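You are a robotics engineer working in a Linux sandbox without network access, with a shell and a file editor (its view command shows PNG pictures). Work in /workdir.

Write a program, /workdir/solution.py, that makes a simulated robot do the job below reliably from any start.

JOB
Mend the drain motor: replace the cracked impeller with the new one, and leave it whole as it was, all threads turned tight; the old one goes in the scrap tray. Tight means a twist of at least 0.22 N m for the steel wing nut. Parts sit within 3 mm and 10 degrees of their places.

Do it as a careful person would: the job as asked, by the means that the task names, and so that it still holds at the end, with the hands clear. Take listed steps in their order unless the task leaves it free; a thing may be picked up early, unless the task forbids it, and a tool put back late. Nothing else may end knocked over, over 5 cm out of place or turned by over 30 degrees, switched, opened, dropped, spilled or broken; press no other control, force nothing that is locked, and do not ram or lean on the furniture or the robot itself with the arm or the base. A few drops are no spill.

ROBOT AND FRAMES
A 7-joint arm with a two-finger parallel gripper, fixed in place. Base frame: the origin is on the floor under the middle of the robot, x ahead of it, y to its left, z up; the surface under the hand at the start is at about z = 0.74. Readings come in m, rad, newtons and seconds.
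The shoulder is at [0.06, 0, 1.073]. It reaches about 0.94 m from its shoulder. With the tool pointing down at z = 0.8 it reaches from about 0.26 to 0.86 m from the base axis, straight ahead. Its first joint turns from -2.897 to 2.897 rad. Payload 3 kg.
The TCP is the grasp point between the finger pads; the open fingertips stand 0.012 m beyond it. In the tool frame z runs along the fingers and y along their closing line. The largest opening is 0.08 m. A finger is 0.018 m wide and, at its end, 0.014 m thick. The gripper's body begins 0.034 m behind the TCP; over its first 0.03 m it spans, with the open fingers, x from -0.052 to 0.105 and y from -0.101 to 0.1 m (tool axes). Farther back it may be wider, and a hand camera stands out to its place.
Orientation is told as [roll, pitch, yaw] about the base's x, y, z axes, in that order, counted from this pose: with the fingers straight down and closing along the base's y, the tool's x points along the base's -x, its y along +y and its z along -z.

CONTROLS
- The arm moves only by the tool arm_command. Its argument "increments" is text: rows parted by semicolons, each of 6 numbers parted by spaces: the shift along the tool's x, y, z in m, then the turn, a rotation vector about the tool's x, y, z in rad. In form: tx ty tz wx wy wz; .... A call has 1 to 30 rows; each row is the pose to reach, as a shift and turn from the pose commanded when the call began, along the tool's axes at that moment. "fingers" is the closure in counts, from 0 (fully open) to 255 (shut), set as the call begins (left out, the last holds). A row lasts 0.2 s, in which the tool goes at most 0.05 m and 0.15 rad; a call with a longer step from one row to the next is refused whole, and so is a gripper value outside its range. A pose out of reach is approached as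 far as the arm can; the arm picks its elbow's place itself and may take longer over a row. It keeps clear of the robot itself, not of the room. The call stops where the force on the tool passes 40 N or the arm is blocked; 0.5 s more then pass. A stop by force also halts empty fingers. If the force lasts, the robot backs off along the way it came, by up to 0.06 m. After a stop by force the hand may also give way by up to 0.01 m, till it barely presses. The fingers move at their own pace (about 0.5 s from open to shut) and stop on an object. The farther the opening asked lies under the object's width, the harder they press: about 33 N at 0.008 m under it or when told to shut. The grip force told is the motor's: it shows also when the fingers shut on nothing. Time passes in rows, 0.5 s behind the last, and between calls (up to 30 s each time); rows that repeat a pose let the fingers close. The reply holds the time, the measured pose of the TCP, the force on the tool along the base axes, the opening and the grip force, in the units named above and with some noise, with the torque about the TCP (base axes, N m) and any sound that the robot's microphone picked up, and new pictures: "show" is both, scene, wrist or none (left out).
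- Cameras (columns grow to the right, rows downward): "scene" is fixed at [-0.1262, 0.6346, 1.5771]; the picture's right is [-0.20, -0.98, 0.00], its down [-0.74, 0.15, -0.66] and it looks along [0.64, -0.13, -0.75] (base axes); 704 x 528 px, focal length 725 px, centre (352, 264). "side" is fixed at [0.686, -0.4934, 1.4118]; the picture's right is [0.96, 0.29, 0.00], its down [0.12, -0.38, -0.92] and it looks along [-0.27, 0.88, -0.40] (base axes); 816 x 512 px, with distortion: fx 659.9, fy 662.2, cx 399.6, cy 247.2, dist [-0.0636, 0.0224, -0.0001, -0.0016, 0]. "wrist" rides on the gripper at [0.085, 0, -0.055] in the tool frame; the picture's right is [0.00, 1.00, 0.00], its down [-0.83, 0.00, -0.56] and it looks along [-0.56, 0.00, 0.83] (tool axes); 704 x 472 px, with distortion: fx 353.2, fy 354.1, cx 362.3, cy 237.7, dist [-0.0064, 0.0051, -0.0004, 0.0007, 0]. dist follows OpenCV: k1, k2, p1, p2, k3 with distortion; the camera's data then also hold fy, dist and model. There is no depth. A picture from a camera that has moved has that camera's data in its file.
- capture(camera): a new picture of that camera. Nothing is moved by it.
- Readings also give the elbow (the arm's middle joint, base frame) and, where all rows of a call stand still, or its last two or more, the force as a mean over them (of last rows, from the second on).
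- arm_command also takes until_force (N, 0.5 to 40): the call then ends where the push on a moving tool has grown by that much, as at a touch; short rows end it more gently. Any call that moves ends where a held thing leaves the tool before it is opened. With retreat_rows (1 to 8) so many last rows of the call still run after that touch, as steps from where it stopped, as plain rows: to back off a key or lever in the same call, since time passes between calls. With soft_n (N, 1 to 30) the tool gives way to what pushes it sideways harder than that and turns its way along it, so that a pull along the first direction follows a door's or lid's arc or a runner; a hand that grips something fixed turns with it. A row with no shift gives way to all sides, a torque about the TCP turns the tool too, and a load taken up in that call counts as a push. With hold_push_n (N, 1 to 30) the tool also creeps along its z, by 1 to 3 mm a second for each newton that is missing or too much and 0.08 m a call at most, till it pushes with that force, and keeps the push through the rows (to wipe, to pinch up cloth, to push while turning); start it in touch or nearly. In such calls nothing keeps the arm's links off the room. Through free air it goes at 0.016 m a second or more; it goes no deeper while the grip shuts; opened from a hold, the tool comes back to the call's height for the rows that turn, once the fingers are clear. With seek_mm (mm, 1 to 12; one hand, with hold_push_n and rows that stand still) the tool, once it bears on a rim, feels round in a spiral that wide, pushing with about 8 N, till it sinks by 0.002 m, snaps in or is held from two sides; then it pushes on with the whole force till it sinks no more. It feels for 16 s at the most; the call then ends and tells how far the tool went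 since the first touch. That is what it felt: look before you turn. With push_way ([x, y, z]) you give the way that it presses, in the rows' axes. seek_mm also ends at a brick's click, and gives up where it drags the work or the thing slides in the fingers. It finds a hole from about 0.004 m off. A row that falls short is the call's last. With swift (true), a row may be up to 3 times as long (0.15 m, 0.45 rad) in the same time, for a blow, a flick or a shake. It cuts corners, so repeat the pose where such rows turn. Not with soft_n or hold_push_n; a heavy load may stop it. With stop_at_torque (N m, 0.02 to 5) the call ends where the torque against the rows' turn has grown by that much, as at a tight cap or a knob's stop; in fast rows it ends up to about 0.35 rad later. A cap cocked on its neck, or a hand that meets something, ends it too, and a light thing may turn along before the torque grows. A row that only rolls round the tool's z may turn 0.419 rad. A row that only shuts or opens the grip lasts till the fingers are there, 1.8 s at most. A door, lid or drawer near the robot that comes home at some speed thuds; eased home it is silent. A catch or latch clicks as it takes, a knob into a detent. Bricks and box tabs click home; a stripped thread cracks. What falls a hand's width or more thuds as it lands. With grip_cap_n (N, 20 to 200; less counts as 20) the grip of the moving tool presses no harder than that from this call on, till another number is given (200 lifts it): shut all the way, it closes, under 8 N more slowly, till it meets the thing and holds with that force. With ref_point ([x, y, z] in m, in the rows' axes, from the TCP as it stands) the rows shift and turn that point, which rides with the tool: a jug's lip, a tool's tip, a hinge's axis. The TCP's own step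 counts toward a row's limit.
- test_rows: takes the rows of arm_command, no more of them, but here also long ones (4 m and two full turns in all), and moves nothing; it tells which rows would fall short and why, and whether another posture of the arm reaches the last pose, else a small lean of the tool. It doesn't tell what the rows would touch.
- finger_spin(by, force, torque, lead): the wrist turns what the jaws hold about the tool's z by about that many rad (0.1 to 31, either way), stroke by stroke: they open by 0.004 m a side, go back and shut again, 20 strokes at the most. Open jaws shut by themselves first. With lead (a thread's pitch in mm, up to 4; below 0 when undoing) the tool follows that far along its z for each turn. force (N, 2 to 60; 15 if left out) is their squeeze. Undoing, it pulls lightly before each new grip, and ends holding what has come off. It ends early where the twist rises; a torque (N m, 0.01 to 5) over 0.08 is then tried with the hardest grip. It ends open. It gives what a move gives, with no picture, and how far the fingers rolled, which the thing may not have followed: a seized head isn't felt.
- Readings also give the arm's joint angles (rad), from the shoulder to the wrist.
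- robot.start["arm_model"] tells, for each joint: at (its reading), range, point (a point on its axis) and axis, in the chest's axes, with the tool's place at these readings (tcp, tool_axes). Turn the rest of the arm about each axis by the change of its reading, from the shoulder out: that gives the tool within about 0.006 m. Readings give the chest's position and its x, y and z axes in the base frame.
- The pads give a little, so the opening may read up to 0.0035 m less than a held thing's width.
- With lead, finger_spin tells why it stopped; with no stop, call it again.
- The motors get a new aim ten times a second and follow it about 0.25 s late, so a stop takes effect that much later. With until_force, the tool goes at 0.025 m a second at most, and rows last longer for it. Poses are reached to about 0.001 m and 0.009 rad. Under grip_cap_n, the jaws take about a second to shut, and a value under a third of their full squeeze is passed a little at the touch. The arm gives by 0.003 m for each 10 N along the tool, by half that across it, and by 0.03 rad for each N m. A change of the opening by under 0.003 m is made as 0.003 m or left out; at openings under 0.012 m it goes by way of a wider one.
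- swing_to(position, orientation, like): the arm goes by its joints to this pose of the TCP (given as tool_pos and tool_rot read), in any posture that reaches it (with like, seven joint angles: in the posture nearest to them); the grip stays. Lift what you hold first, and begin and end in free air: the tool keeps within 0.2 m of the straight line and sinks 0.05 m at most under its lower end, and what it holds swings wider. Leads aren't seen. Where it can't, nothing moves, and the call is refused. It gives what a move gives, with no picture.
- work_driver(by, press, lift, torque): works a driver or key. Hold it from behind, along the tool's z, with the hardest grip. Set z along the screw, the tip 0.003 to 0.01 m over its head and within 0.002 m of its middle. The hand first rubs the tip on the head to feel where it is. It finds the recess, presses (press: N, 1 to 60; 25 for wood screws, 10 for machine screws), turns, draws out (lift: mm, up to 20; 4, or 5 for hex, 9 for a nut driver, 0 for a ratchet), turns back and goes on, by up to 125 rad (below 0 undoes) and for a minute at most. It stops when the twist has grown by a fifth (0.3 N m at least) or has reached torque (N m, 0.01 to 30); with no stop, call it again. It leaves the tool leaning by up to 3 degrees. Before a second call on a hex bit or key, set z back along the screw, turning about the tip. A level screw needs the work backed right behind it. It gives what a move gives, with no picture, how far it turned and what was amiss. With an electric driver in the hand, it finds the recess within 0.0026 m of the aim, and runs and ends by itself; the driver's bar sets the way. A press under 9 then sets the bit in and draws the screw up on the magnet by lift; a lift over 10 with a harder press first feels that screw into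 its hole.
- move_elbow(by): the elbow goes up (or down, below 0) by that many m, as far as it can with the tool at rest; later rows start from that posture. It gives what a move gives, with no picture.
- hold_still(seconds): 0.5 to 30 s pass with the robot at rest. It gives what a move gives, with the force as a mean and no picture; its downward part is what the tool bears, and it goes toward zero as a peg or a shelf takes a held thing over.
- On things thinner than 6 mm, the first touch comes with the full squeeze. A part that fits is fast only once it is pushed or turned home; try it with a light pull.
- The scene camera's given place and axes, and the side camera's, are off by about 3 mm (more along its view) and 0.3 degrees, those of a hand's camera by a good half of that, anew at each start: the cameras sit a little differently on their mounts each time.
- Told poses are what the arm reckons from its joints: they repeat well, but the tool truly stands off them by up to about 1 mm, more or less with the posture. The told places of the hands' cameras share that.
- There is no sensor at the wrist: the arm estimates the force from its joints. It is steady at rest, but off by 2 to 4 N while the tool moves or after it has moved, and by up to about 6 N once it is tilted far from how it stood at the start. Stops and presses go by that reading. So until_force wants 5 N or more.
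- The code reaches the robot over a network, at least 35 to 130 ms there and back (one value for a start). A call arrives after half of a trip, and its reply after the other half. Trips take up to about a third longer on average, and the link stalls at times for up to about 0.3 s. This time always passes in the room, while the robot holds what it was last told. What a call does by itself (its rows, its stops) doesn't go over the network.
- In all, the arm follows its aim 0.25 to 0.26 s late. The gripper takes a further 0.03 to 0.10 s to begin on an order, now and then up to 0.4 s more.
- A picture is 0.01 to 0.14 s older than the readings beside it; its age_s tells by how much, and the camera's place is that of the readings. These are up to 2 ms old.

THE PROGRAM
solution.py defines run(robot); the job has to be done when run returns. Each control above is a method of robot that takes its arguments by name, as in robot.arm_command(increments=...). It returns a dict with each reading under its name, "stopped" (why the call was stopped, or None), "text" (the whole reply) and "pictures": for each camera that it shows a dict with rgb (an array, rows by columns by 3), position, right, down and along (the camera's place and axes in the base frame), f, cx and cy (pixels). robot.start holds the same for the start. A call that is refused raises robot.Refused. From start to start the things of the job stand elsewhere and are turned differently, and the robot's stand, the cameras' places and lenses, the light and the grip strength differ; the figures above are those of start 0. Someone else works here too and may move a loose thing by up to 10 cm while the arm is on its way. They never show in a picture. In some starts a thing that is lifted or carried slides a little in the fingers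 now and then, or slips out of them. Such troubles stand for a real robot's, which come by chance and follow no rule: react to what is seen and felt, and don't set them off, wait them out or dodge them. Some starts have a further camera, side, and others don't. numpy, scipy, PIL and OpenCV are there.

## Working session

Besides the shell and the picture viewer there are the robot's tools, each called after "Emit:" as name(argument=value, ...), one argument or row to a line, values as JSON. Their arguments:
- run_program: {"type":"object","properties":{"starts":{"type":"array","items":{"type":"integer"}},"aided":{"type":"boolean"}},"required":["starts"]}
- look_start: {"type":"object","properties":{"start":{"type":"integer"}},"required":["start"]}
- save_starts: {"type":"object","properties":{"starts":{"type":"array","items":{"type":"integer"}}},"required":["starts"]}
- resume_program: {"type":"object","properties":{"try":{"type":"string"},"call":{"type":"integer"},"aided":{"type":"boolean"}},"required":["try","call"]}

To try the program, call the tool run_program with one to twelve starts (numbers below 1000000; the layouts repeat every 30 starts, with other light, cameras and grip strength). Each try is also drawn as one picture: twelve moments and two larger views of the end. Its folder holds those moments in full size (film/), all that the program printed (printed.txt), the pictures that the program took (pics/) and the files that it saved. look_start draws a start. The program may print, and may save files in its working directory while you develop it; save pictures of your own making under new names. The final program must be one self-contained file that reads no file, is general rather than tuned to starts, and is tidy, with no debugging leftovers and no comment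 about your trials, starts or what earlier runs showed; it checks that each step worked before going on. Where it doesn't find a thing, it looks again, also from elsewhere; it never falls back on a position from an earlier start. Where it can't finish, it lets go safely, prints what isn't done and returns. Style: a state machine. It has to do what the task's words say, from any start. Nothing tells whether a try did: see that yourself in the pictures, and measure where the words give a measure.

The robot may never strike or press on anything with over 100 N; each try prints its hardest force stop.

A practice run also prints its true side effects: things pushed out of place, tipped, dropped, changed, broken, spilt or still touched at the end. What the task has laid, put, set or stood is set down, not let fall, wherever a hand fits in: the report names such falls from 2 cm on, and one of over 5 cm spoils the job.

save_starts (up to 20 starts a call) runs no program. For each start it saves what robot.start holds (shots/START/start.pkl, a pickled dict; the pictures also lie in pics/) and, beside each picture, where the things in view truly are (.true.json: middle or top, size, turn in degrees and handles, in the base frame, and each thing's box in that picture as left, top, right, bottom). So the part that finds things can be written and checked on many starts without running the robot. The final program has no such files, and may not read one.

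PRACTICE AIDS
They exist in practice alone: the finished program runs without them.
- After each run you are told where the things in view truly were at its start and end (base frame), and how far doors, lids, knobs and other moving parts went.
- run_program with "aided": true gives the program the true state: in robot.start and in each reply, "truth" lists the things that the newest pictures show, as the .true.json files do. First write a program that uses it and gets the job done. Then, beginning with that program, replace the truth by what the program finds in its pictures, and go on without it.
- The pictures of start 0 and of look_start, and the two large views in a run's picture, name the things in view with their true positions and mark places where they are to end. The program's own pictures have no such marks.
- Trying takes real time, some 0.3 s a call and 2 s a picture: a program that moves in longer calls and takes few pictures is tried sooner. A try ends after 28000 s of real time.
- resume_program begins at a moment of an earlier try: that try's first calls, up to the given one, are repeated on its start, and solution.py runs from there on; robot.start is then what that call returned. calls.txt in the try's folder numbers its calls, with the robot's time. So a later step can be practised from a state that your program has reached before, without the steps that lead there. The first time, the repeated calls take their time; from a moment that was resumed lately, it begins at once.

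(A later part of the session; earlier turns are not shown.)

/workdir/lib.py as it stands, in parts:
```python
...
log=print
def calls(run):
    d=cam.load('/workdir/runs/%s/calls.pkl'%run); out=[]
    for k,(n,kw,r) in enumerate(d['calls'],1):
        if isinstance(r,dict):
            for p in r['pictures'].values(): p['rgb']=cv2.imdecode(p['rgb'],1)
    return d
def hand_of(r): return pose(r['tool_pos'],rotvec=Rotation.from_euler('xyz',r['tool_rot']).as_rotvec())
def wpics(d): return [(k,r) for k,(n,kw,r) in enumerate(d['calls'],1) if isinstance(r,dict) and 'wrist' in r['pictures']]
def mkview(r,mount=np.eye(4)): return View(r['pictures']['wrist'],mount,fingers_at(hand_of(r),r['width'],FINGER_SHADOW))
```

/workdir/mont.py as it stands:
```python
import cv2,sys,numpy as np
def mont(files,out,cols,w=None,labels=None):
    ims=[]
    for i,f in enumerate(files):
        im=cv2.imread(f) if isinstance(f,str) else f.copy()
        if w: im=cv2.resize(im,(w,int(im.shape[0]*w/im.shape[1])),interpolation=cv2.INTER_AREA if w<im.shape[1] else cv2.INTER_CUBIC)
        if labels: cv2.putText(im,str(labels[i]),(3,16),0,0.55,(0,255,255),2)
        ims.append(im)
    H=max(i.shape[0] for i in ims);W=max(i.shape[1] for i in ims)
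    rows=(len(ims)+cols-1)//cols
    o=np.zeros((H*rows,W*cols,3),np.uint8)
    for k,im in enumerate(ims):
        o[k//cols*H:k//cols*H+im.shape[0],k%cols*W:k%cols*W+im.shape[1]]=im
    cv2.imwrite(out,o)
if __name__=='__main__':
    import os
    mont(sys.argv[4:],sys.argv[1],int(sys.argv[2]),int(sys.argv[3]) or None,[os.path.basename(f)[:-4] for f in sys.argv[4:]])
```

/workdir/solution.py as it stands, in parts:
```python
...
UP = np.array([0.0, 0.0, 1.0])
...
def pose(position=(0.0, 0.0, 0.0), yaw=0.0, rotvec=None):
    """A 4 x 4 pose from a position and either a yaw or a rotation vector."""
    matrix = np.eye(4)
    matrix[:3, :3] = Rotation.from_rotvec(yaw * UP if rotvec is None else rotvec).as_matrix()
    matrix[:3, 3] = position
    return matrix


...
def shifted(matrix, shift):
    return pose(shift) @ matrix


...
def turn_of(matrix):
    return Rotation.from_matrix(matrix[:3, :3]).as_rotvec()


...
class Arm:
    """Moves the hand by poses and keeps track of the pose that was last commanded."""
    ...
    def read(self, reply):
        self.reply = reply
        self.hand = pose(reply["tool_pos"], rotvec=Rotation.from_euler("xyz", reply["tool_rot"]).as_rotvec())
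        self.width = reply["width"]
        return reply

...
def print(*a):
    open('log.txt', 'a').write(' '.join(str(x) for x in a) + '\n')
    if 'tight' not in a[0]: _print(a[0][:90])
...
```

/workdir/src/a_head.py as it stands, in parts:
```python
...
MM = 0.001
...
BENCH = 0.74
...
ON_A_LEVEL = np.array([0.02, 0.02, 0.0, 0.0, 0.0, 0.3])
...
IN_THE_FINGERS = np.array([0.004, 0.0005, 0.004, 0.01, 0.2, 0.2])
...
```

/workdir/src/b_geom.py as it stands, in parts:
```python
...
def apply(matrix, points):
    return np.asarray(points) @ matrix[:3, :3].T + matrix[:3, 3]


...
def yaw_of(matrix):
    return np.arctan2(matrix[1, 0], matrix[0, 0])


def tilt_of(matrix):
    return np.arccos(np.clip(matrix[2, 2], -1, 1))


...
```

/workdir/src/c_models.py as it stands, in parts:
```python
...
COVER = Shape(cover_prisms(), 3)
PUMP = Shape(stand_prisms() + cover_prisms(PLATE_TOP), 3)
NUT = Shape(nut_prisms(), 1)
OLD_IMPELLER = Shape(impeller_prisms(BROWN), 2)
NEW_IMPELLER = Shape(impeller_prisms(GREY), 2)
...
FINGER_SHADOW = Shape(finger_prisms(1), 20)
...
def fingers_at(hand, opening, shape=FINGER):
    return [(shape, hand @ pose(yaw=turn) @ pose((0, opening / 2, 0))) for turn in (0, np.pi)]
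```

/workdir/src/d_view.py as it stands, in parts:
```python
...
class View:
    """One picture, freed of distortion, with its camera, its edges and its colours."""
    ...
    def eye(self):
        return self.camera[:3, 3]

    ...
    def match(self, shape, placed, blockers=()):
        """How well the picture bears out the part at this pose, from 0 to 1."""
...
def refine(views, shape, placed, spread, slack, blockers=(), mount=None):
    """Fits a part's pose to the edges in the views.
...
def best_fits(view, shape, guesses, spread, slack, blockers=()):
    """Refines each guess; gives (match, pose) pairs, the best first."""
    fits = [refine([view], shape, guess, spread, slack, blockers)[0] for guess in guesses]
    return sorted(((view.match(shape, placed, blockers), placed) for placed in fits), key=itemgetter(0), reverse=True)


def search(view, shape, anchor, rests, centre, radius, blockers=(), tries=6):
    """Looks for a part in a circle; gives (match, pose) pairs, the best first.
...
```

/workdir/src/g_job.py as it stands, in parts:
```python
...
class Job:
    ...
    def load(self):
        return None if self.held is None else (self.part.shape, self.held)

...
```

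```bash
cd /workdir && awk '/^ 5[89][0-9]\.[0-9] s/,/^1400\.[0-9] s/' runs/017_start22/log.txt | grep -v ' pic' | grep -v cand | cut -c1-110 | sed -e 's/stopped in row//' | awk '{printf "%s%s", $0, (NR%3?" | ":"\n")}' | sed -e 's/   */ /g' | head -110
```

```text
 580.9 s lift new impeller #277 | hold new impeller 0.76 [0.5 0.3 0.7] [-0. -0.1 0.01] 0.0147 | 584.7 s choose new impeller #280
 584.7 s fit new impeller #280 | hold new impeller 0.75 [ 0.3 -0.2 -2.1] [-0. -0.07 0.01] 0.0147 SLID | #284 stop: 7: the force on the tool changed by as much as was asked; the commanded pose n
 fit 0.4 [-0.4 -0.2] | fit 0.4 [-0.4 -0.2] | fit 0.4 [-0.4 -0.2]
 fit 0.4 [-0.4 -0.2] | 596.6 s confirm new impeller #286 | sight new impeller [0.87] [ 0. -0.1] 0.2
 597.4 s choose new impeller #287 | 597.4 s approach cover #287 | grip cover room 30.0 awk 0.0 w 27 [15. -0.]
 sight cover [0.86] [-0.2 0.1] -0.0 | grip cover room 30.0 awk 0.0 w 27 [15. -0.] | sight cover [0.86] [-0.2 0.2] -0.0
 605.3 s grasp cover #291 | 612.1 s lift cover #295 | hold cover 0.86 [-0.4 -0.2 1. ] [ 0. -0. 0.] 0.0267 
 615.9 s choose cover #298 | 615.9 s fit cover #298 | hold cover 0.85 [-0.1 -0.3 0.9] [ 0. -0.01 0. ] 0.0267 
 #302 stop: 15: the force on the tool changed by as much as was asked; the commanded pose | fit -0.6 [0.6 1. ] | fit -0.6 [0.6 1. ]
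 fit -0.6 [0.6 1. ] | fit -0.6 [0.6 1. ] | 628.7 s confirm cover #304
 sight cover [0.84] [0.6 0.5] 0.1 | 629.5 s choose cover #305 | 629.5 s approach left wing nut #305
 grip left wing nut room 28.0 awk 0 w 14 [-30. -0.] | sight left wing nut [0.72] [-0. -0.6] 0.1 | grip left wing nut room 28.0 awk 0 w 14 [-29. -0.]
 sight left wing nut [0.7] [-0.4 0.2] 1.6 | 637.4 s grasp left wing nut #309 | 643.6 s lift left wing nut #313
 hold left wing nut 0.72 [0. 0.1 0.2] [-0. -0.01 -0. ] 0.0132 | 647.5 s choose left wing nut #316 | 647.5 s fit left wing nut #316
 hold left wing nut 0.74 [-0.3 -0. -0.6] [-0. -0.01 -0. ] 0.0132 | #321 stop: 3: the force on the tool changed by as much as was asked; the commanded pose n | fit 11.0 [0.2 0. ]
 hold left wing nut 0.75 [-0.6 0.3 -0.1] [-0. -0.02 0. ] 0.0132 | fit 11.0 [0.2 0. ] | #323 stop: 5: it sank and bears again, or is held from two sides; the commanded pose is n
 fit 6.1 [-1. -0.5] | fit 6.1 [-1. -0.5] | 664.3 s engage left wing nut #323
 turn -3.14 False -0.28 [-3.2, -9.3, 6.3] 0.0132 5.5 | pull 0.0 | 675.4 s run_down left wing nut #328
 turn -3.14 False -0.09 [-3.9, -8.2, 1.9] 0.0132 5.0 | turn -3.14 False -0.17 [-1.1, -3.9, 1.9] 0.0132 4.5 | turn -3.14 False -0.12 [-2.1, -4.1, 1.1] 0.0132 4.0
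 #344 stop: 11: the torque grew by the amount asked; the commanded pose is now the measure | turn -1.22 True 0.07 [1.5, -0.3, -0.6] 0.0132 3.8 | 720.1 s tighten left wing nut #344
 turn -0.15 False -0.06 [2.6, 0.0, -0.6] 0.0132 3.8 | twist -0.08 | turn -0.15 False -0.17 [0.5, 0.7, -0.2] 0.0132 3.8
 twist -0.19 | turn -0.15 False 0.1 [0.2, -5.3, -0.6] 0.0132 3.7 | twist 0.1
 turn -0.15 False -0.11 [-0.6, -3.8, 0.5] 0.0132 3.7 | twist -0.06 | turn -0.15 False -0.06 [-0.9, -5.4, -1.3] 0.0132 3.7
 twist -0.06 | turn -0.15 False -0.08 [-1.0, -6.2, -0.1] 0.0132 3.7 | twist -0.06
 turn -0.15 False -0.33 [-2.5, -7.0, -1.2] 0.0132 3.6 | twist -0.29 | turn -0.15 False -0.09 [0.3, -4.9, 1.2] 0.0132 3.6
 twist -0.1 | turn -0.15 False -0.1 [-1.9, -7.0, 0.3] 0.0132 3.6 | twist -0.07
 turn -0.15 False -0.03 [-2.7, -5.7, 0.0] 0.0132 3.6 | twist -0.04 | turn -0.15 False 0.06 [-2.1, -6.3, 1.7] 0.0132 3.5
 twist 0.08 | turn -0.15 False -0.17 [-2.0, -5.3, 0.0] 0.0132 3.5 | twist -0.15
 turn -0.12 False -0.15 [-2.1, -5.9, 0.0] 0.0132 3.5 | twist -0.16 | turn -0.15 False -0.01 [0.7, -1.6, -0.1] 0.0132 3.5
 twist -0.02 | turn -0.15 False -0.25 [0.2, -1.7, 0.8] 0.0132 3.5 | twist -0.24
 turn -0.15 False -0.04 [-0.2, -0.8, -0.1] 0.0132 3.4 | twist -0.06 | turn -0.15 False -0.22 [1.4, -1.3, 1.6] 0.0132 3.4
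 twist -0.23 | turn -0.15 False -0.1 [-0.6, -6.5, 0.0] 0.0132 3.4 | twist -0.11
 turn -0.15 False 0.0 [-0.4, -6.3, 0.7] 0.0132 3.4 | twist 0.02 | turn -0.15 False -0.06 [-1.6, -5.2, 0.8] 0.0132 3.3
 twist -0.04 | 823.6 s run_down left wing nut #447 | turn -2.09 False -0.05 [-1.9, -7.1, 0.4] 0.0132 3.0
 #452 stop: 24: the torque grew by the amount asked; the commanded pose is now the measure | turn -2.86 True 0.03 [0.8, -1.7, 0.9] 0.0132 2.5 | 840.2 s tighten left wing nut #452
 turn -0.15 False -0.12 [0.0, 0.1, 1.1] 0.0132 2.5 | twist -0.1 | turn -0.13 False -0.13 [0.9, -1.8, -0.6] 0.0132 2.5
 twist -0.12 | turn -0.15 False -0.13 [-0.2, -1.9, -0.9] 0.0132 2.5 | twist -0.16
 turn -0.15 False 0.14 [1.7, -0.9, -1.4] 0.0132 2.5 | twist 0.13 | turn -0.15 False 0.04 [0.8, -2.3, -0.1] 0.0132 2.4
 twist 0.03 | turn -0.15 False -0.11 [1.3, -1.6, 0.0] 0.0132 2.4 | twist -0.16
 turn -0.15 False -0.1 [1.6, -0.3, 1.8] 0.0132 2.4 | twist -0.1 | turn -0.15 False 0.0 [0.4, -0.7, 2.1] 0.0132 2.4
 twist 0.04 | turn -0.15 False -0.04 [1.1, -2.0, 0.3] 0.0132 2.3 | twist -0.04
 turn -0.15 False 0.04 [-2.0, -2.7, 0.5] 0.0132 2.3 | twist 0.04 | turn -0.15 False -0.17 [-1.8, -2.6, 0.1] 0.0132 2.3
 twist -0.17 | turn -0.15 False -0.15 [-1.3, -8.4, 2.0] 0.0132 2.3 | twist -0.16
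 turn -0.15 False -0.1 [-1.3, -5.7, -0.1] 0.0132 2.2 | twist -0.09 | turn -0.15 False -0.06 [-2.1, -5.8, 0.9] 0.0132 2.2
 twist -0.04 | turn -0.15 False -0.08 [-0.1, -6.2, -0.8] 0.0132 2.2 | twist -0.08
 turn -0.15 False -0.08 [-1.0, -6.1, -0.2] 0.0132 2.2 | twist -0.04 | turn -0.15 False -0.1 [-0.4, -8.7, 2.5] 0.0132 2.1
 twist -0.11 | turn -0.15 False -0.12 [-1.8, -7.5, 1.7] 0.0132 2.1 | twist -0.12
 turn -0.15 False -0.1 [-2.3, -2.8, -0.8] 0.0132 2.1 | twist -0.1 | turn -0.15 False -0.13 [-2.8, -2.9, 0.7] 0.0132 2.1
 twist -0.13 | 943.3 s run_down left wing nut #555 | turn -0.44 False -0.19 [-5.6, -5.4, 0.2] 0.0132 2.0
 turn -3.14 False -0.14 [-3.1, -7.8, 1.8] 0.0132 1.5 | turn -3.14 False -0.14 [-2.6, -10.0, -0.4] 0.0132 1.0 | turn -3.14 False 0.01 [-1.8, -3.4, 0.5] 0.0132 0.5
 turn -3.14 False 0.04 [-4.5, -3.9, 0.1] 0.0132 -0.0 | #576 stop: 7: the torque grew by the amount asked; the commanded pose is now the measured | turn -0.73 True -0.13 [0.7, -2.0, 1.5] 0.0132 -0.0
 999.2 s tighten left wing nut #576 | turn -0.15 False 0.16 [2.2, 0.4, 0.2] 0.0137 0.0 | twist 0.04
 turn -0.15 False 0.12 [-0.5, -2.7, -0.8] 0.0141 -0.0 | twist 0.04 | turn -0.15 False -0.04 [0.9, -3.2, 0.3] 0.0141 0.0
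 twist -0.2 | turn -0.15 False 0.2 [1.7, -6.6, 2.9] 0.0143 0.0 | twist 0.08
 turn -0.15 False 0.62 [1.3, -4.8, 1.9] 0.0143 0.0 | twist 0.35 | turn -0.15 False 0.35 [1.7, -6.2, 0.8] 0.0143 0.0
 twist 0.11 | turn -0.15 False 0.62 [-0.3, -5.9, 1.2] 0.0143 0.0 | twist 0.46
 turn -0.15 False 0.78 [0.8, -7.4, 1.2] 0.0143 0.0 | twist 0.57 | turn -0.15 False 0.6 [0.1, -8.6, 1.8] 0.0145 0.0
 twist 0.49 | turn -0.15 False 0.92 [3.5, -10.6, 0.4] 0.0145 0.0 | twist 0.58
 turn -0.15 False 0.96 [2.8, -4.8, -0.9] 0.0147 0.0 | twist 0.59 | turn -0.15 False 1.14 [0.5, -8.0, 0.5] 0.0164 0.0
 twist 0.9 | true twist 1.07 | The left wing nut is tight, with 1.07 N m.
1065.8 s confirm left wing nut #643 | sight left wing nut [0.75] [-0.4 0.1] 37.4 | 1066.5 s choose left wing nut #644
1066.5 s approach right wing nut #644 | grip right wing nut room 26.7 awk 0 w 14 [32. -0.] | sight right wing nut [0.76] [ 0.2 -0. ] -0.3
 grip right wing nut room 26.8 awk 0 w 14 [31. -0.] | sight right wing nut [0.69] [ 0.1 -0.1] -0.2 | 1074.0 s grasp right wing nut #648
1080.0 s lift right wing nut #652 | hold right wing nut 0.73 [-0.7 -0.8 0.5] [ 0. -0.01 0.02] 0.0132 | 1083.9 s choose right wing nut #655
1083.9 s fit right wing nut #655 | hold right wing nut 0.77 [-0.3 -0.2 -0.6] [ 0. -0.02 0.01] 0.0132 | #659 stop: 4: the force on the tool changed by as much as was asked; the commanded pose n
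 fit 10.7 [-0.3 0.4] | hold right wing nut 0.74 [-0.9 -0.2 -0.1] [-0. -0.01 0.02] 0.0132 | fit 10.7 [-0.3 0.4]
 #661 stop: 5: it sank and bears again, or is held from two sides; the commanded pose is n | fit 5.7 [-1.7 -0.6] | fit 5.7 [-1.7 -0.6]
1101.5 s engage right wing nut #661 | turn -3.13 False -0.33 [-4.9, -4.8, 3.6] 0.0132 5.5 | pull 0.0
1110.2 s run_down right wing nut #666 | #670 stop: 4: the torque grew by the amount asked; the commanded pose is now the measured | turn -0.28 True -0.07 [0.2, 0.2, 0.3] 0.0132 5.5
1116.8 s tighten right wing nut #670 | turn -0.15 False -0.28 [-1.3, -2.5, -0.1] 0.0132 5.4 | twist -0.28
 turn -0.15 False -0.01 [1.8, -0.9, -0.3] 0.0132 5.4 | twist -0.02 | turn -0.15 False -0.07 [2.4, 1.1, 0.1] 0.0132 5.4
 twist -0.08 | turn -0.15 False 0.1 [-0.6, -0.8, -0.2] 0.0132 5.4 | twist 0.09
 turn -0.15 False -0.1 [0.8, -0.1, -0.8] 0.0132 5.3 | twist -0.1 | turn -0.15 False -0.07 [-1.0, -0.7, -0.5] 0.0132 5.3
 twist -0.06 | turn -0.15 False -0.14 [-2.7, -3.6, 1.1] 0.0132 5.3 | twist -0.15
 turn -0.15 False -0.26 [-0.6, -6.0, 1.1] 0.0132 5.3 | twist -0.27 | turn -0.15 False -0.05 [-1.0, -4.3, -0.9] 0.0132 5.2
 twist -0.06 | turn -0.15 False -0.04 [-2.8, -4.7, 0.5] 0.0132 5.2 | twist -0.05
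 turn -0.15 False 0.05 [-2.2, -5.8, -1.2] 0.0132 5.2 | twist 0.04 | turn -0.15 False 0.0 [-2.2, -5.0, -1.2] 0.0132 5.2
 twist -0.01 | turn -0.15 False -0.12 [-3.0, -5.8, 0.5] 0.0132 5.1 | twist -0.08
 turn -0.15 False -0.03 [-0.7, -2.3, 0.4] 0.0132 5.1 | twist -0.04 | turn -0.15 False -0.08 [-2.4, -3.5, -0.8] 0.0132 5.1
 twist -0.08 | turn -0.15 False 0.03 [-3.6, -2.9, 0.5] 0.0132 5.1 | twist 0.05
 turn -0.15 False -0.16 [-2.1, -4.5, 0.1] 0.0132 5.1 | twist -0.16 | turn -0.15 False -0.37 [-2.6, -3.3, 1.0] 0.0132 5.0
 twist -0.37 | turn -0.15 False -0.05 [-2.9, -2.5, 1.1] 0.0132 5.0 | twist -0.07
 turn -0.15 False -0.17 [0.8, -1.2, 0.8] 0.0132 5.0 | twist -0.16 | 1219.8 s run_down right wing nut #773
 turn -3.01 False 0.01 [-2.4, -2.0, 1.7] 0.0132 4.5 | turn -3.14 False -0.08 [-1.8, -2.3, 0.2] 0.0132 4.0 | turn -3.14 False -0.06 [-4.4, -6.4, 2.0] 0.0132 3.5
 turn -3.14 False -0.26 [-4.3, -8.3, 2.4] 0.0132 3.0 | turn -3.14 False -0.05 [-2.0, -2.2, 0.3] 0.0132 2.5 | turn -3.14 False -0.18 [-2.4, -3.8, -0.1] 0.0132 2.0
 turn -3.14 False -0.08 [-4.4, -5.0, 0.8] 0.0132 1.5 | turn -3.14 False -0.12 [-4.1, -5.7, -0.1] 0.0132 1.0 | turn -3.14 False -0.03 [-3.6, -4.9, -0.9] 0.0132 0.5
 turn -3.14 False 0.15 [-2.9, -6.9, 0.4] 0.0132 0.0 | #814 stop: 3: the torque grew by the amount asked; the commanded pose is now the measured | turn -0.29 True 0.17 [0.5, -0.8, -0.8] 0.0132 0.0
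1336.5 s tighten right wing nut #814 | turn -0.15 False 0.23 [0.7, -0.8, 1.2] 0.0139 -0.0 | twist 0.06
 turn -0.15 False -0.04 [0.7, -2.9, 1.0] 0.0141 0.0 | twist -0.09 | turn -0.15 False 0.11 [-1.6, -2.9, -0.7] 0.0143 0.0
 twist -0.0 | turn -0.15 False 0.2 [-0.7, 0.5, -1.3] 0.0143 0.0 | twist 0.08
 turn -0.15 False 0.24 [1.0, -1.3, 1.3] 0.0143 0.0 | twist 0.09 | turn -0.15 False 0.55 [1.1, 0.2, 0.6] 0.0143 0.0
 twist 0.44 | turn -0.15 False 0.59 [-3.7, -0.8, 2.7] 0.0143 0.0 | twist 0.3
 turn -0.15 False 0.83 [-4.6, -2.7, 0.7] 0.0143 0.0 | twist 0.35 | turn -0.15 False 1.06 [-3.2, -4.3, -0.8] 0.0145 0.0
 twist 0.67 | true twist 0.66 | The right wing nut is tight, with 0.66 N m.
1388.1 s confirm right wing nut #866 | sight right wing nut [0.76] [-0.3 -0. ] 33.0 | 1388.8 s choose right wing nut #867
1388.8 s inspect #867 | sight cracked impeller [0.73] [0.4 0.2] -0.2 | sight scrap tray [0.85] [-1.2 0.9] 0.1
The drain motor is mended. | 
```

```bash
cd /workdir && cat src/{a_head,b_geom,c_models,d_view,e_arm}.py > solution.py && cat >> solution.py <<'E'
def run(robot):
    arm=Arm.__new__(Arm); arm.robot=robot; arm.read(robot.start); arm.aim=arm.hand
    print(list(robot.start))
    def test(ps):
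        back=np.linalg.inv(arm.aim)
        text="; ".join(" ".join(f"{v:.6f}" for v in np.ravel(np.array([(back@p)[:3,3],turn_of(back@p)])*Arm.TOOL_AXES)) for p in ps)
        import time; t=time.time()
        r=robot.test_rows(increments=text); print(round(time.time()-t,2),{k:v for k,v in r.items() if k!='pictures'})
    T=pose((0.2077,0.5947,0.7962),rotvec=Rotation.from_euler('xyz',[0,0.837,3.065]).as_rotvec())
    test([shifted(arm.aim,0.05*UP)])
    test([shifted(arm.aim,0.05*UP),shifted(T,0.05*UP),T])
    test([shifted(arm.aim,(0.3,0.5,0))])
E
```

```text
(no output)
```

Emit:
resume_program(
  try="017_start28",
  call=146,
  aided=true,
)

```text
start 28: the program ran to its end; ended at 413 s after 3 calls; force stops 0; side effects: pump nut0 is still touched; picture: runs/018_start28/film.png
truly, at the start (base frame, m): new impeller middle [0.447, 0.507, 0.754], turned -46.0 degrees; impeller cover middle [0.321, 0.469, 0.859], turned -45.0 degrees; steel wing nut middle [0.291, 0.522, 0.872], turned -45.0 degrees; steel wing nut middle [0.373, 0.44, 0.872], turned -45.0 degrees; scrap tray top [0.422, 0.353, 0.744], turned 145.0 degrees
truly, at the end (base frame, m): new impeller middle [0.447, 0.507, 0.754], turned -46.0 degrees; impeller cover middle [0.321, 0.469, 0.859], turned -45.0 degrees; steel wing nut middle [0.214, 0.584, 0.781], turned 37.0 degrees; steel wing nut middle [0.373, 0.44, 0.872], turned -45.0 degrees; scrap tray top [0.422, 0.353, 0.744], turned 145.0 degrees; drain motor leaflet middle [0.49, 0.678, 0.873], turned -45.0 degrees; scrap tray middle [0.422, 0.353, 0.754], turned 145.0 degrees
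dy; short by 0.007 m and 0.279 rad; another posture of the arm reaches the last pose)", 'would fall short': "row 2 (row 2: the arm would meet the robot's body; short by 0.007 m and 0.279 rad; another posture of the arm reaches the last pose)", 'truth': [{'name': 'new impeller', 'centre': [0.447, 0.507, 0.754], 'size': [0.052, 0.052, 0.028], 'yaw': -46.0, 'tilt': 0, 'foot_top_z': [0.74, 0.768]}, {'name': 'impeller cover', 'centre': [0.321, 0.469, 0.859], 'size': [0.134, 0.108, 0.07], 'yaw': -45.0, 'tilt': 0, 'foot_top_z': [0.824, 0.894]}, {'name': 'steel wing nut', 'centre': [0.214, 0.584, 0.781], 'size': [0.038, 0.014, 0.021], 'yaw': 37.0, 'tilt': 90, 'foot_top_z': [0.774, 0.788]}, {'name': 'steel wing nut', 'centre': [0.373, 0.44, 0.872], 'size': [0.038, 0.014, 0.021], 'yaw': -45.0, 'tilt': 0, 'foot_top_z': [0.862, 0.883]}, {'name': 'scrap tray', 'top': [0.422, 0.353, 0.744], 'size': [0.108, 0.078], 'yaw': 145.0}, {'name': 'drain motor leaflet', 'centre': [0.49, 0.678, 0.873], 'size': [0.42, 0.193, 0.265], 'yaw': -45.0, 'tilt': 0, 'foot_top_z': [0.74, 1.005]}, {'name': 'scrap tray', 'centre': [0.422, 0.353, 0.754], 'size': [0.12, 0.09, 0.028], 'yaw': 145.0, 'tilt': 0, 'foot_top_z': [0.74, 0.768]}]}
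0.4 {'stopped': None, 'text': 'would fall short: row 1 (row 1: the arm is stretched; short by 0.393 m and 0.0 rad; no clear posture reaches the last pose from here)', 'would fall short': 'row 1 (row 1: the arm is stretched; short by 0.393 m and 0.0 rad; no clear posture reaches the last pose from here)', 'truth': [{'name': 'new impeller', 'centre': [0.447, 0.507, 0.754], 'size': [0.052, 0.052, 0.028], 'yaw': -46.0, 'tilt': 0, 'foot_top_z': [0.74, 0.768]}, {'name': 'impeller cover', 'centre': [0.321, 0.469, 0.859], 'size': [0.134, 0.108, 0.07], 'yaw': -45.0, 'tilt': 0, 'foot_top_z': [0.824, 0.894]}, {'name': 'steel wing nut', 'centre': [0.214, 0.584, 0.781], 'size': [0.038, 0.014, 0.021], 'yaw': 37.0, 'tilt': 90, 'foot_top_z': [0.774, 0.788]}, {'name': 'steel wing nut', 'centre': [0.373, 0.44, 0.872], 'size': [0.038, 0.014, 0.021], 'yaw': -45.0, 'tilt': 0, 'foot_top_z': [0.862, 0.883]}, {'name': 'scrap tray', 'top': [0.422, 0.353, 0.744], 'size': [0.108, 0.078], 'yaw': 145.0}, {'name': 'drain motor leaflet', 'centre': [0.49, 0.678, 0.873], 'size': [0.42, 0.193, 0.265], 'yaw': -45.0, 'tilt': 0, 'foot_top_z': [0.74, 1.005]}, {'name': 'scrap tray', 'centre': [0.422, 0.353, 0.754], 'size': [0.12, 0.09, 0.028], 'yaw': 145.0, 'tilt': 0, 'foot_top_z': [0.74, 0.768]}]}
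```

```bash
cd /workdir && cut -c1-420 runs/018_start28/printed.txt; awk '/^ 29[0-9]\.[0-9] s/,/^ 4[89][0-9]\.[0-9] s/' runs/017_start22/log.txt | grep -v ' pic' | grep -v cand | head -44 | cut -c1-130
```

```text
['stopped', 'text', 'time_s', 'tool_pos', 'tool_rot', 'force', 'mean force', 'wrist_torque', 'width', 'finger_force', 'joint angles', 'elbow', "joints allow a turn about the tool's z of", 'chest position', 'chest axes', 'truth', 'pictures', 'arm_model']
0.3 {'stopped': None, 'text': 'every row is in reach', 'every row is in reach': '', 'truth': [{'name': 'new impeller', 'centre': [0.447, 0.507, 0.754], 'size': [0.052, 0.052, 0.028], 'yaw': -46.0, 'tilt': 0, 'foot_top_z': [0.74, 0.768]}, {'name': 'impeller cover', 'centre': [0.321, 0.469, 0.859], 'size': [0.134, 0.108, 0.07], 'yaw': -45.0, 'tilt': 0, 'foot_top_z': [0.824, 0.894]}, {'name': 'steel wing nut', 'centre':
0.43 {'stopped': None, 'text': "would fall short: row 2 (row 2: the arm would meet the robot's body; short by 0.007 m and 0.279 rad; another posture of the arm reaches the last pose)", 'would fall short': "row 2 (row 2: the arm would meet the robot's body; short by 0.007 m and 0.279 rad; another posture of the arm reaches the last pose)", 'truth': [{'name': 'new impeller', 'centre': [0.447, 0.507, 0.754], 'size': [0.
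0.4 {'stopped': None, 'text': 'would fall short: row 1 (row 1: the arm is stretched; short by 0.393 m and 0.0 rad; no clear posture reaches the last pose from here)', 'would fall short': 'row 1 (row 1: the arm is stretched; short by 0.393 m and 0.0 rad; no clear posture reaches the last pose from here)', 'truth': [{'name': 'new impeller', 'centre': [0.447, 0.507, 0.754], 'size': [0.052, 0.052, 0.028], 'yaw': -46.0, '
 292.4 s  lift right wing nut #158
      hold right wing nut 0.81 [-1.2 -0.2 -0.2] [-0.   -0.01  0.05] 0.0132 
 294.3 s  choose right wing nut #160
 294.3 s  park right wing nut #160
      grip left wing nut room 19.4 awk 0 w 14 [150.  -0.]
      grip new impeller room 14.8 awk 1 w 20 [164.  -0.]
      #161 stop: stopped in row 5: the held thing left the tool; the commanded pose is now the measured one
      #161 heard: thud
Trouble: the hand did not arrive (stopped in row 5: the held thing left the tool; the commanded pose is now the measured one).
 296.6 s  recover right wing nut #161
 300.7 s  choose right wing nut #163
 300.7 s  search right wing nut #163
      search right wing nut 0.68
      found right wing nut ASTRAY [0.2926 0.5821 0.7475] 89.0 ('truth', [0.292, 0.581, 0.747], 90)
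 312.0 s  choose right wing nut #169
 312.0 s  approach right wing nut #169
      grip right wing nut room 13.0 awk 14.29 w 39 [ 75. -15.]
      sight right wing nut [0.75] [-0.2 -0.6] 0.7
      grip right wing nut room 13.0 awk 14.29 w 39 [ 75. -15.]
      sight right wing nut [0.78] [-0.1 -0.7] -1.5
 353.5 s  grasp right wing nut #174
 360.3 s  lift right wing nut #178
      hold right wing nut 0.8 [ 0.3 -0.2 -0.5] [-0.    0.02  0.02] 0.0359 
 364.1 s  choose right wing nut #181
 364.1 s  park right wing nut #181
      grip left wing nut room 19.4 awk 0 w 14 [150.  -0.]
      grip new impeller room 16.7 awk 1 w 20 [32. -0.]
      hold right wing nut 0.84 [-0.1 -0.1  0. ] [-0.    0.02  0.01] 0.0359 
      #185 stop: stopped in row 12: the force on the tool changed by as much as was asked; the commanded pose now lies on the r
      down True -1.5 82.0
 374.5 s  confirm right wing nut #187
      sight right wing nut [0.36, 0.57] [-139.2  -50.1] -48.2
 375.2 s  choose right wing nut #188
 375.2 s  search right wing nut #188
      search right wing nut 0.65
      found right wing nut ASTRAY [0.1973 0.5422 0.7475] 89.0 ('truth', [0.197, 0.542, 0.747], 90)
 404.9 s  choose right wing nut #194
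 404.9 s  approach right wing nut #194
      grip right wing nut room 22.7 awk 3.51 w 38 [ 36. -22.]
      sight right wing nut [0.83] [-0.4 -0. ] 0.5
      grip right wing nut room 22.9 awk 3.51 w 38 [ 36. -22.]
      sight right wing nut [0.78] [-0.5 -0.5] 0.8
 442.8 s  grasp right wing nut #198
 448.9 s  lift right wing nut #202
```

```bash
cd /workdir && cat > t17.py <<'E'
from lib import *
import glob,re,pickle
names={'left':'steel','righ':'steel','cove':'impeller c','crac':'cracked','new ':'new i'}
for run in sorted(glob.glob('runs/017_start*')):
    d=cam.load(run+'/calls.pkl'); L=open(run+'/log.txt').read().split('\n'); k=None
    out=[]
    for l in L:
        m=re.match(r' *#(\d+) pic',l)
        if m: k=int(m[1])
        m=re.match(r' *hold (left wing nut|right wing nut|cover|cracked impeller|new impeller) (\S+) (\[.*?\]) (\[.*?\]) (\S+)',l)
        if m:
            r=d['calls'][k-1][2]; H=hand_of(r)
            T=[t for t in r['truth'] if t['name'].startswith(names[m[1][:4]]) and 'centre' in t]
            if not T: continue
            t=min(T,key=lambda t:np.linalg.norm(t['centre']-H[:3,3]))
            c=apply(np.linalg.inv(H),t['centre'])/MM
            nom={'wing':(0,0,-4.5),'cove':(-15.5,0,-23),'impe':(0,0,-14.5)}['cove' if m[1]=='cover' else m[1].split()[1][:4]]
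            if m[1]=='cover': c[:2]=np.linalg.norm(c[:2])-16,0; nom=(0,0,-23)
            e=c-nom
            if 'SLID' in l or abs(e).max()>2 or t['tilt']>1: print(run[9:],k,m[1][:9],m[2],m[3],m[4],m[5],'| true',e.round(1),t['tilt'],round(np.degrees(tilt_of(H))))
E
python3 t17.py
```

```text
start14 480 right win 0.76 [-0.7  0.4 -1.8] [-0. -0.  0.] 0.0131 | true [-0.5 -0.3 -2.6] 0 0
start16 81 left wing 0.7 [-0.7  0.  -4.1] [-0.   -0.01  0.01] 0.013 | true [-0.1 -0.3 -4.2] 1 0
start16 83 left wing 0.74 [-0.4  0.   0. ] [ 0.   -0.01  0.01] 0.013 | true [ 0.2 -0.  -4.6] 1 0
start20 189 cover 0.79 [-0.2  0.1  2.2] [-0.01 -0.   -0.  ] 0.0267 | true [1.4 0.  0.3] 0 0
start20 206 cracked i 0.72 [0.6 0.1 2. ] [-0.   -0.09 -0.01] 0.0149 | true [-0.4 -0.1 -0.1] 0 0
start20 230 new impel 0.78 [-1.2  0.1  0.9] [ 0.01 -0.01 -0.09] 0.0149 | true [ 7.4  1.5 -2.8] 0 30
start20 232 new impel 0.74 [-1.5  0.1  1.3] [ 0.   -0.01 -0.08] 0.0149 | true [ 8.   1.  -1.7] 0 30
start20 248 new impel 0.74 [-1.2  0.   1.8] [ 0.   -0.11  0.  ] 0.0145 | true [-1.9 -0.5 -0.9] 0 0
start20 251 new impel 0.72 [-1.5  0.2 -1.4] [ 0.    0.03 -0.01] 0.0145 | true [-2.1 -0.9 -1. ] 0 0
start20 254 new impel 0.7 [-1.8  0.2  0.4] [-0.   -0.08 -0.  ] 0.0145 | true [-1.3 -1.  -1.3] 0 0
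start20 275 new impel 0.7 [-0.6  0.2  1.9] [-0.   -0.08 -0.01] 0.0149 | true [-1.1 -1.4 -0.4] 0 0
start20 278 new impel 0.73 [-1.6  0.2  0.2] [ 0.   -0.08 -0.  ] 0.0149 | true [-2.1  0.4  1.6] 0 0
start21 86 left wing 0.65 [ 0.4 -0.1 -7.9] [ 0.   -0.   -0.01] 0.0055 | true [-0.8 -0.3 -7.8] 0 0
start22 181 right win 0.8 [ 0.3 -0.2 -0.5] [-0.    0.02  0.02] 0.0359 | true [-4.2 -2.3 -5. ] 90 15
start22 183 right win 0.84 [-0.1 -0.1  0. ] [-0.    0.02  0.01] 0.0359 | true [-3.6 -2.5 -5.1] 84 22
start22 205 right win 0.8 [0.1 0.1 0.5] [-0.   -0.03  0.04] 0.0367 | true [ 1.9 -0.7 -7.2] 90 22
start22 208 right win 0.85 [1.3 0.7 0.1] [-0.   -0.02  0.04] 0.0367 | true [ 2.5 -0.6 -7. ] 20 48
start22 264 new impel 0.7 [ 0.9 -0.5 -0.6] [0.   0.02 0.03] 0.0189 | true [-0.3 -0.9  0.8] 2 0
start22 282 new impel 0.75 [ 0.3 -0.2 -2.1] [-0.   -0.07  0.01] 0.0147 | true [-0.1 -0.7 -2.4] 0 0
start23 217 new impel 0.54 [-2.2  0.1 -4. ] [ 0.    0.05 -0.01] 0.0145 | true [ 6.1  0.5 -8.2] 1 22
start23 220 new impel 0.58 [0.1 0.1 0.1] [ 0.    0.02 -0.04] 0.0145 | true [ 6.5 -0.1 -8.2] 1 22
start24 218 cracked i 0.73 [ 0.  -0.6 -7.4] [ 0.    0.02 -0.  ] 0.0146 | true [-0.8  0.1 -7.5] 0 0
start24 221 cracked i 0.73 [ 0.2 -0.2  0.3] [0.   0.01 0.  ] 0.0146 | true [ 0.1  0.5 -7.4] 0 0
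start24 224 cracked i 0.71 [-0.4 -0.4  0.2] [ 0.    0.03 -0.01] 0.0146 | true [-0.1 -0.3 -7.3] 0 0
start28 122 left wing 0.42 [-0.2 -0.1 -4.3] [0.  0.1 0. ] 0.0126 | true [ 6.9 -5.6 -8.4] 90 22
start28 124 left wing 0.5 [ 1.1  0.  -4.9] [0.  0.1 0. ] 0.0122 | true [ 6.7 -6.  -8.1] 64 30
start28 146 left wing 0.46 [-2.9 -0.  -8.4] [ 0.    0.02 -0.07] 0.0088 | true [15.2  8.6 -8.9] 90 10
start28 151 left wing 0.38 [-1.4 -0.1  1.7] [0. 0. 0.] 0.0088 | true [15.1  8.7 -8.9] 48 48
start28 154 left wing 0.32 [ 12.2  -0.  -10.8] [-0.    0.01 -0.02] 0.0088 | true [15.2  8.8 -8.8] 49 48
start28 158 left wing 0.34 [ 0.  -0.   0.3] [0.   0.01 0.02] 0.0088 | true [14.9  8.5 -9. ] 49 48
start28 161 left wing 0.32 [ 6.8 -0.  -6. ] [ 0.   -0.01  0.02] 0.0088 | true [14.6  8.3 -8.6] 49 48
start28 165 left wing 0.31 [ 0.2  0.  -0. ] [-0.    0.   -0.04] 0.0088 | true [14.4  8.3 -8.9] 49 48
start28 168 left wing 0.27 [ 9.3  0.  -7.6] [ 0.    0.01 -0.03] 0.0088 | true [13.9  8.4 -9.2] 50 48
start28 172 left wing 0.31 [-0.2  0.1 -0.2] [-0.    0.   -0.06] 0.0088 | true [14.2  9.6 -8.6] 50 48
start28 175 left wing 0.29 [ 9.1 -0.  -7.9] [-0.    0.    0.02] 0.0088 | true [13.9  9.3 -7.6] 52 48
start28 179 left wing 0.33 [-0.4  0.1 -0.9] [-0.    0.   -0.05] 0.0088 | true [13.9  8.5 -7.1] 53 48
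start28 182 left wing 0.32 [ 2.9 -0.  -3.2] [-0.    0.01 -0.01] 0.0088 | true [14.3  8.  -7.1] 53 48
start28 186 left wing 0.29 [ 4.2  0.  -4.8] [-0.    0.02 -0.02] 0.0088 | true [14.7  9.1 -7. ] 53 48
start28 189 left wing 0.32 [ 0.8  0.  -2. ] [-0.    0.03 -0.  ] 0.0088 | true [14.7  9.2 -6.6] 54 48
start28 194 left wing 0.25 [-0.6  0.  -0.9] [-0.    0.02 -0.01] 0.0088 | true [14.5  8.7 -7. ] 54 48
start28 197 left wing 0.32 [ 4.7 -0.  -3.7] [ 0.    0.01 -0.03] 0.0088 | true [14.9  9.2 -6.8] 56 48
start28 201 left wing 0.37 [0.5 0.  0.1] [-0.    0.05  0.05] 0.0088 | true [14.3  9.1 -6. ] 56 48
start28 223 left wing 0.82 [ 0.9 -0.2 -1.5] [ 0.    0.04 -0.  ] 0.0367 | true [ 6.8 -0.4 -7. ] 90 10
start28 225 left wing 0.8 [ 2.8 -0.3 -2.7] [ 0.    0.05 -0.01] 0.0367 | true [ 5.5  0.7 -6.3] 32 48
start28 316 right win 0.76 [-0.8 -0.  -2. ] [ 0. -0.  0.] 0.0129 | true [ 1.   0.3 -0.9] 0 0
start28 377 cracked i 0.83 [ 0.7 -0.3 -1.9] [ 0.   -0.01 -0.  ] 0.0146 | true [-0.1 -0.7 -0.6] 0 0
start28 399 new impel 0.68 [ 1.7  0.2 -1.2] [ 0.   -0.04 -0.01] 0.0201 | true [ 3.1 -0.  -7.6] 1 5
start28 402 new impel 0.67 [ 2.3  0.2 -1.9] [ 0.   -0.02 -0.12] 0.0197 | true [ 4.3  0.2 -8. ] 1 5
start28 563 right win 0.77 [ 1.4 -0.2 -0.7] [ 0. -0. -0.] 0.0133 | true [ 2.4 -0.4  0.5] 0 0
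start28 565 right win 0.75 [ 2.  -0.1 -1.1] [-0.   -0.01  0.  ] 0.0133 | true [ 1.9 -0.8  0.3] 0 0
```

```bash
cd /workdir && cat > t18.py <<'E'
from lib import *
import glob,re,pickle,os
names={'left':'steel','righ':'steel','cove':'impeller c','crac':'cracked','new ':'new i'}
shapes={'left':NUT,'righ':NUT,'cove':COVER,'crac':OLD_IMPELLER,'new ':NEW_IMPELLER}
DS=[]
for run in sorted(glob.glob('runs/017_start*')):
    d=calls(run[5:]); L=open(run+'/log.txt').read().split('\n'); k=None
    W=wpics(d); m=re.search(r'pump \[(.*?)\] (\S+)',' '.join(L)); C=[float(x) for x in m[1].split()]
    pump,mount=refine([mkview(r) for k,r in W[:4]],PUMP,pose((*C,BENCH),np.radians(float(m[2]))),ON_A_LEVEL,8*MM,mount=np.eye(4))
    for l in L:
        m=re.match(r' *#(\d+) pic',l)
        if m: k=int(m[1])
        m=re.match(r' *hold (left wing nut|right wing nut|cover|cracked impeller|new impeller) (\S+) (\[.*?\]) (\[.*?\]) (\S+)',l)
        if m:
            r=d['calls'][k-1][2]; H=hand_of(r); key=m[1][:4]
            T=[t for t in r['truth'] if t['name'].startswith(names[key]) and 'centre' in t]
            if not T or tilt_of(H)>0.02: continue
            t=min(T,key=lambda t:np.linalg.norm(t['centre']-H[:3,3]))
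            if t['tilt']>2 or (key in('new ','crac') and r['width']>0.016): continue
            yaw=np.radians(t['yaw']+(90 if key in('left','righ','cove') else 0))
            P=pose(t['centre'],yaw)@pose({'cove':(0.016,0,-0.035),'left':(0,0,-0.0105),'righ':(0,0,-0.0105)}.get(key,(0,0,-0.014)))
            true=np.linalg.inv(H)@P
            y=yaw_of(true)
            nom=pose((0,0,{'cove':-0.058,'left':-0.015,'righ':-0.015}.get(key,-0.0285)),y if key=='cove' else np.round(y/(np.pi/2))*np.pi/2)
            DS.append(dict(run=run[9:],k=k,key=key,pic=r['pictures']['wrist'],H=H,w=r['width'],mount=mount,true=true,nom=nom))
pickle.dump(DS,open('ds_hold.pkl','wb')); print(len(DS))
E
python3 t18.py; cat > t19.py <<'E'
from lib import *
import pickle
DS=pickle.load(open('ds_hold.pkl','rb'))
shapes={'left':NUT,'righ':NUT,'cove':COVER,'crac':OLD_IMPELLER,'new ':NEW_IMPELLER}
for name,sp in (('now',IN_THE_FINGERS),('nopitch',np.array([0.004,0.0005,0.004,0.01,0.01,0.2])),('zonly',np.array([0.0003,0.0003,0.004,0.01,0.01,0.2]))):
    R={}
    for s in DS:
        v=View(s['pic'],s['mount'],fingers_at(np.eye(4),s['w'],FINGER_SHADOW),s['H'])
        m,h=best_fits(v,shapes[s['key']],[shifted(s['nom'],-z*MM*UP) for z in (0,2,4,6,9,12)],sp,2*MM)[0]
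        R.setdefault(s['key'].replace('left','righ'),[]).append((m,*((h-s['true'])[:3,3]/MM),turn_of(h@np.linalg.inv(s['nom']))[1],*((s['nom']-s['true'])[:3,3]/MM)))
    for k,a in R.items():
        a=np.array(a); print(name,k,len(a),'minmatch %.2f'%a[:,0].min(),'mean',a[:,1:5].mean(0).round(2),'sd',a[:,1:5].std(0).round(2),'max',abs(a[:,1:4]).max(0).round(1),'nom x sd',a[:,5].std().round(2),abs(a[:,5]).max().round(1))
E
python3 t19.py
```

```text
218
now righ 101 minmatch 0.65 mean [ 0.29 -0.02  0.03 -0.01] sd [0.66 0.47 0.55 0.01] max [1.8 1.6 1.7] nom x sd 0.78 2.4
now cove 47 minmatch 0.78 mean [-0.   -0.06  0.45 -0.01] sd [0.51 0.58 0.53 0.  ] max [1.3 1.3 1.9] nom x sd 0.67 1.4
now crac 39 minmatch 0.68 mean [-0.02  0.02  0.38 -0.04] sd [0.67 0.43 0.81 0.04] max [1.4 1.  2.9] nom x sd 0.62 1.3
now new  31 minmatch 0.67 mean [-0.42  0.24  0.75 -0.06] sd [0.68 0.61 0.98 0.05] max [1.3 1.5 3.4] nom x sd 1.14 2.2
nopitch righ 101 minmatch 0.65 mean [ 0.18 -0.02  0.06 -0.  ] sd [0.64 0.47 0.55 0.  ] max [1.7 1.6 1.7] nom x sd 0.78 2.4
nopitch cove 47 minmatch 0.77 mean [-0.05 -0.06  0.44 -0.  ] sd [0.51 0.58 0.53 0.  ] max [1.2 1.3 1.8] nom x sd 0.67 1.4
nopitch crac 39 minmatch 0.64 mean [-0.05  0.03  0.19  0.  ] sd [0.73 0.44 0.83 0.  ] max [1.6 1.  2.4] nom x sd 0.62 1.3
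nopitch new  31 minmatch 0.66 mean [-0.54  0.23  0.42 -0.  ] sd [0.83 0.61 0.77 0.  ] max [2.2 1.6 1.9] nom x sd 1.14 2.2
zonly righ 101 minmatch 0.51 mean [-0.11 -0.02  0.14 -0.  ] sd [0.77 0.45 1.31 0.  ] max [ 2.4  1.3 10.5] nom x sd 0.78 2.4
zonly cove 47 minmatch 0.76 mean [-0.   -0.06  0.43 -0.  ] sd [0.53 0.56 0.53 0.  ] max [1.3 1.2 1.8] nom x sd 0.67 1.4
zonly crac 39 minmatch 0.64 mean [-0.08  0.04  0.26  0.  ] sd [0.61 0.44 0.81 0.  ] max [1.3 0.9 2.4] nom x sd 0.62 1.3
zonly new  31 minmatch 0.59 mean [-0.16  0.21  0.13 -0.  ] sd [1.11 0.54 0.77 0.  ] max [2.1 1.5 1.6] nom x sd 1.14 2.2
```

```bash
cd /workdir && python3 - <<'E'
import glob,re
for run in sorted(glob.glob('runs/017_start*')):
    L=open(run+'/log.txt').read().split('\n'); st=''; last=''; row=[]
    for l in L:
        m=re.match(r' *\d+\.\d s  (\w+)',l)
        if m:
            if st=='tighten': print(run[9:],last,'|',' '.join(row[:14]))
            st=m[1]; row=[]
        m=re.match(r' *turn (\S+) (\w+) (\S+) \[.*\] (\S+) (\S+)',l)
        if m and st=='tighten': w=m[4]
        elif m: last='%s z%s'%(m[4][3:],m[5])
        m=re.match(r' *twist (\S+)',l)
        if m: row.append('%d/%s'%(round(float(w)*1e4),m[1]))
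        m=re.match(r' *true twist (\S+)',l)
        if m: row.append('T'+m[1])
E
```

```text
start14 133 z2.5 | 133/0.0 133/0.08 133/-0.05 133/0.01 133/0.01 133/0.01 133/-0.13 133/0.07 133/0.15 133/-0.0 133/0.04 133/0.06 133/-0.08 133/0.04
start14 14 z0.0 | 143/0.38 143/0.33 143/0.55 145/0.44 145/0.56 145/0.88 T0.81
start14 14 z0.0 | 143/0.37 143/0.48 143/0.4 145/0.66 T0.72
start15 14 z0.0 | 144/0.75 T0.43 144/0.61 T0.48
start15 134 z0.0 | 140/0.32 142/0.26 143/0.21 142/0.25 143/0.38 144/0.43 144/0.78 T0.45 146/0.72 T0.33 146/0.65 T0.55
start16 132 z0.0 | 134/0.16 139/0.04 141/-0.05 141/0.18 141/0.28 141/0.35 141/0.44 143/0.48 143/0.49 143/0.73 T0.68
start16 139 z-0.0 | 141/0.34 141/0.38 141/0.62 T0.52
start17 14 z-0.0 | 142/0.41 142/0.48 144/0.59 146/0.65 T0.57
start17 14 z0.0 | 142/0.34 142/0.38 142/0.59 144/0.62 T0.44 146/0.7 T0.54
start18 14 z-0.0 | 140/0.32 142/0.43 142/0.51 144/0.64 T0.57
start18 14 z-0.0 | 142/0.22 142/0.38 142/0.44 144/0.61 T0.69
start19 14 z-0.0 | 142/0.2 142/0.35 143/0.36 144/0.54 145/0.53 147/0.72 T0.9
start19 14 z0.0 | 142/0.23 143/0.34 143/0.49 144/0.52 145/0.53 147/0.8 T0.82
start20 139 z0.0 | 139/0.34 142/0.36 142/0.37 142/0.67 T0.68
start20 139 z0.0 | 142/0.31 142/0.28 142/0.54 142/0.5 142/0.73 T0.7
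start21 141 z0.0 | 141/0.15 141/0.24 143/0.3 144/0.44 146/0.51 146/0.55 151/0.96 T0.73
start21 14 z0.0 | 141/0.2 143/0.29 144/0.31 144/0.48 146/0.47 147/0.67 T0.7
start22 132 z3.8 | 132/-0.08 132/-0.19 132/0.1 132/-0.06 132/-0.06 132/-0.06 132/-0.29 132/-0.1 132/-0.07 132/-0.04 132/0.08 132/-0.15 132/-0.16 132/-0.02
start22 132 z2.5 | 132/-0.1 132/-0.12 132/-0.16 132/0.13 132/0.03 132/-0.16 132/-0.1 132/0.04 132/-0.04 132/0.04 132/-0.17 132/-0.16 132/-0.09 132/-0.04
start22 132 z-0.0 | 137/0.04 141/0.04 141/-0.2 143/0.08 143/0.35 143/0.11 143/0.46 143/0.57 145/0.49 145/0.58 147/0.59 164/0.9 T1.07
start22 132 z5.5 | 132/-0.28 132/-0.02 132/-0.08 132/0.09 132/-0.1 132/-0.06 132/-0.15 132/-0.27 132/-0.06 132/-0.05 132/0.04 132/-0.01 132/-0.08 132/-0.04
start22 132 z0.0 | 139/0.06 141/-0.09 143/-0.0 143/0.08 143/0.09 143/0.44 143/0.3 143/0.35 145/0.67 T0.66
start23 139 z0.0 | 142/0.06 142/0.36 142/0.48 142/0.58 142/0.59 145/0.56 145/0.93 T0.79
start23 139 z0.0 | 139/0.36 142/0.39 142/0.41 142/0.57 142/0.69 T0.73
start24 143 z0.0 | 143/0.37 143/0.48 146/0.46 146/0.69 T0.52
start24 14 z-0.0 | 143/0.32 143/0.56 146/0.47 146/0.64 T0.65
start28 139 z0.0 | 143/0.15 143/0.26 143/0.34 143/0.4 143/0.56 146/0.64 T0.61
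start28 139 z0.0 | 139/0.14 143/0.36 143/0.44 143/0.56 146/0.75 T0.64
```

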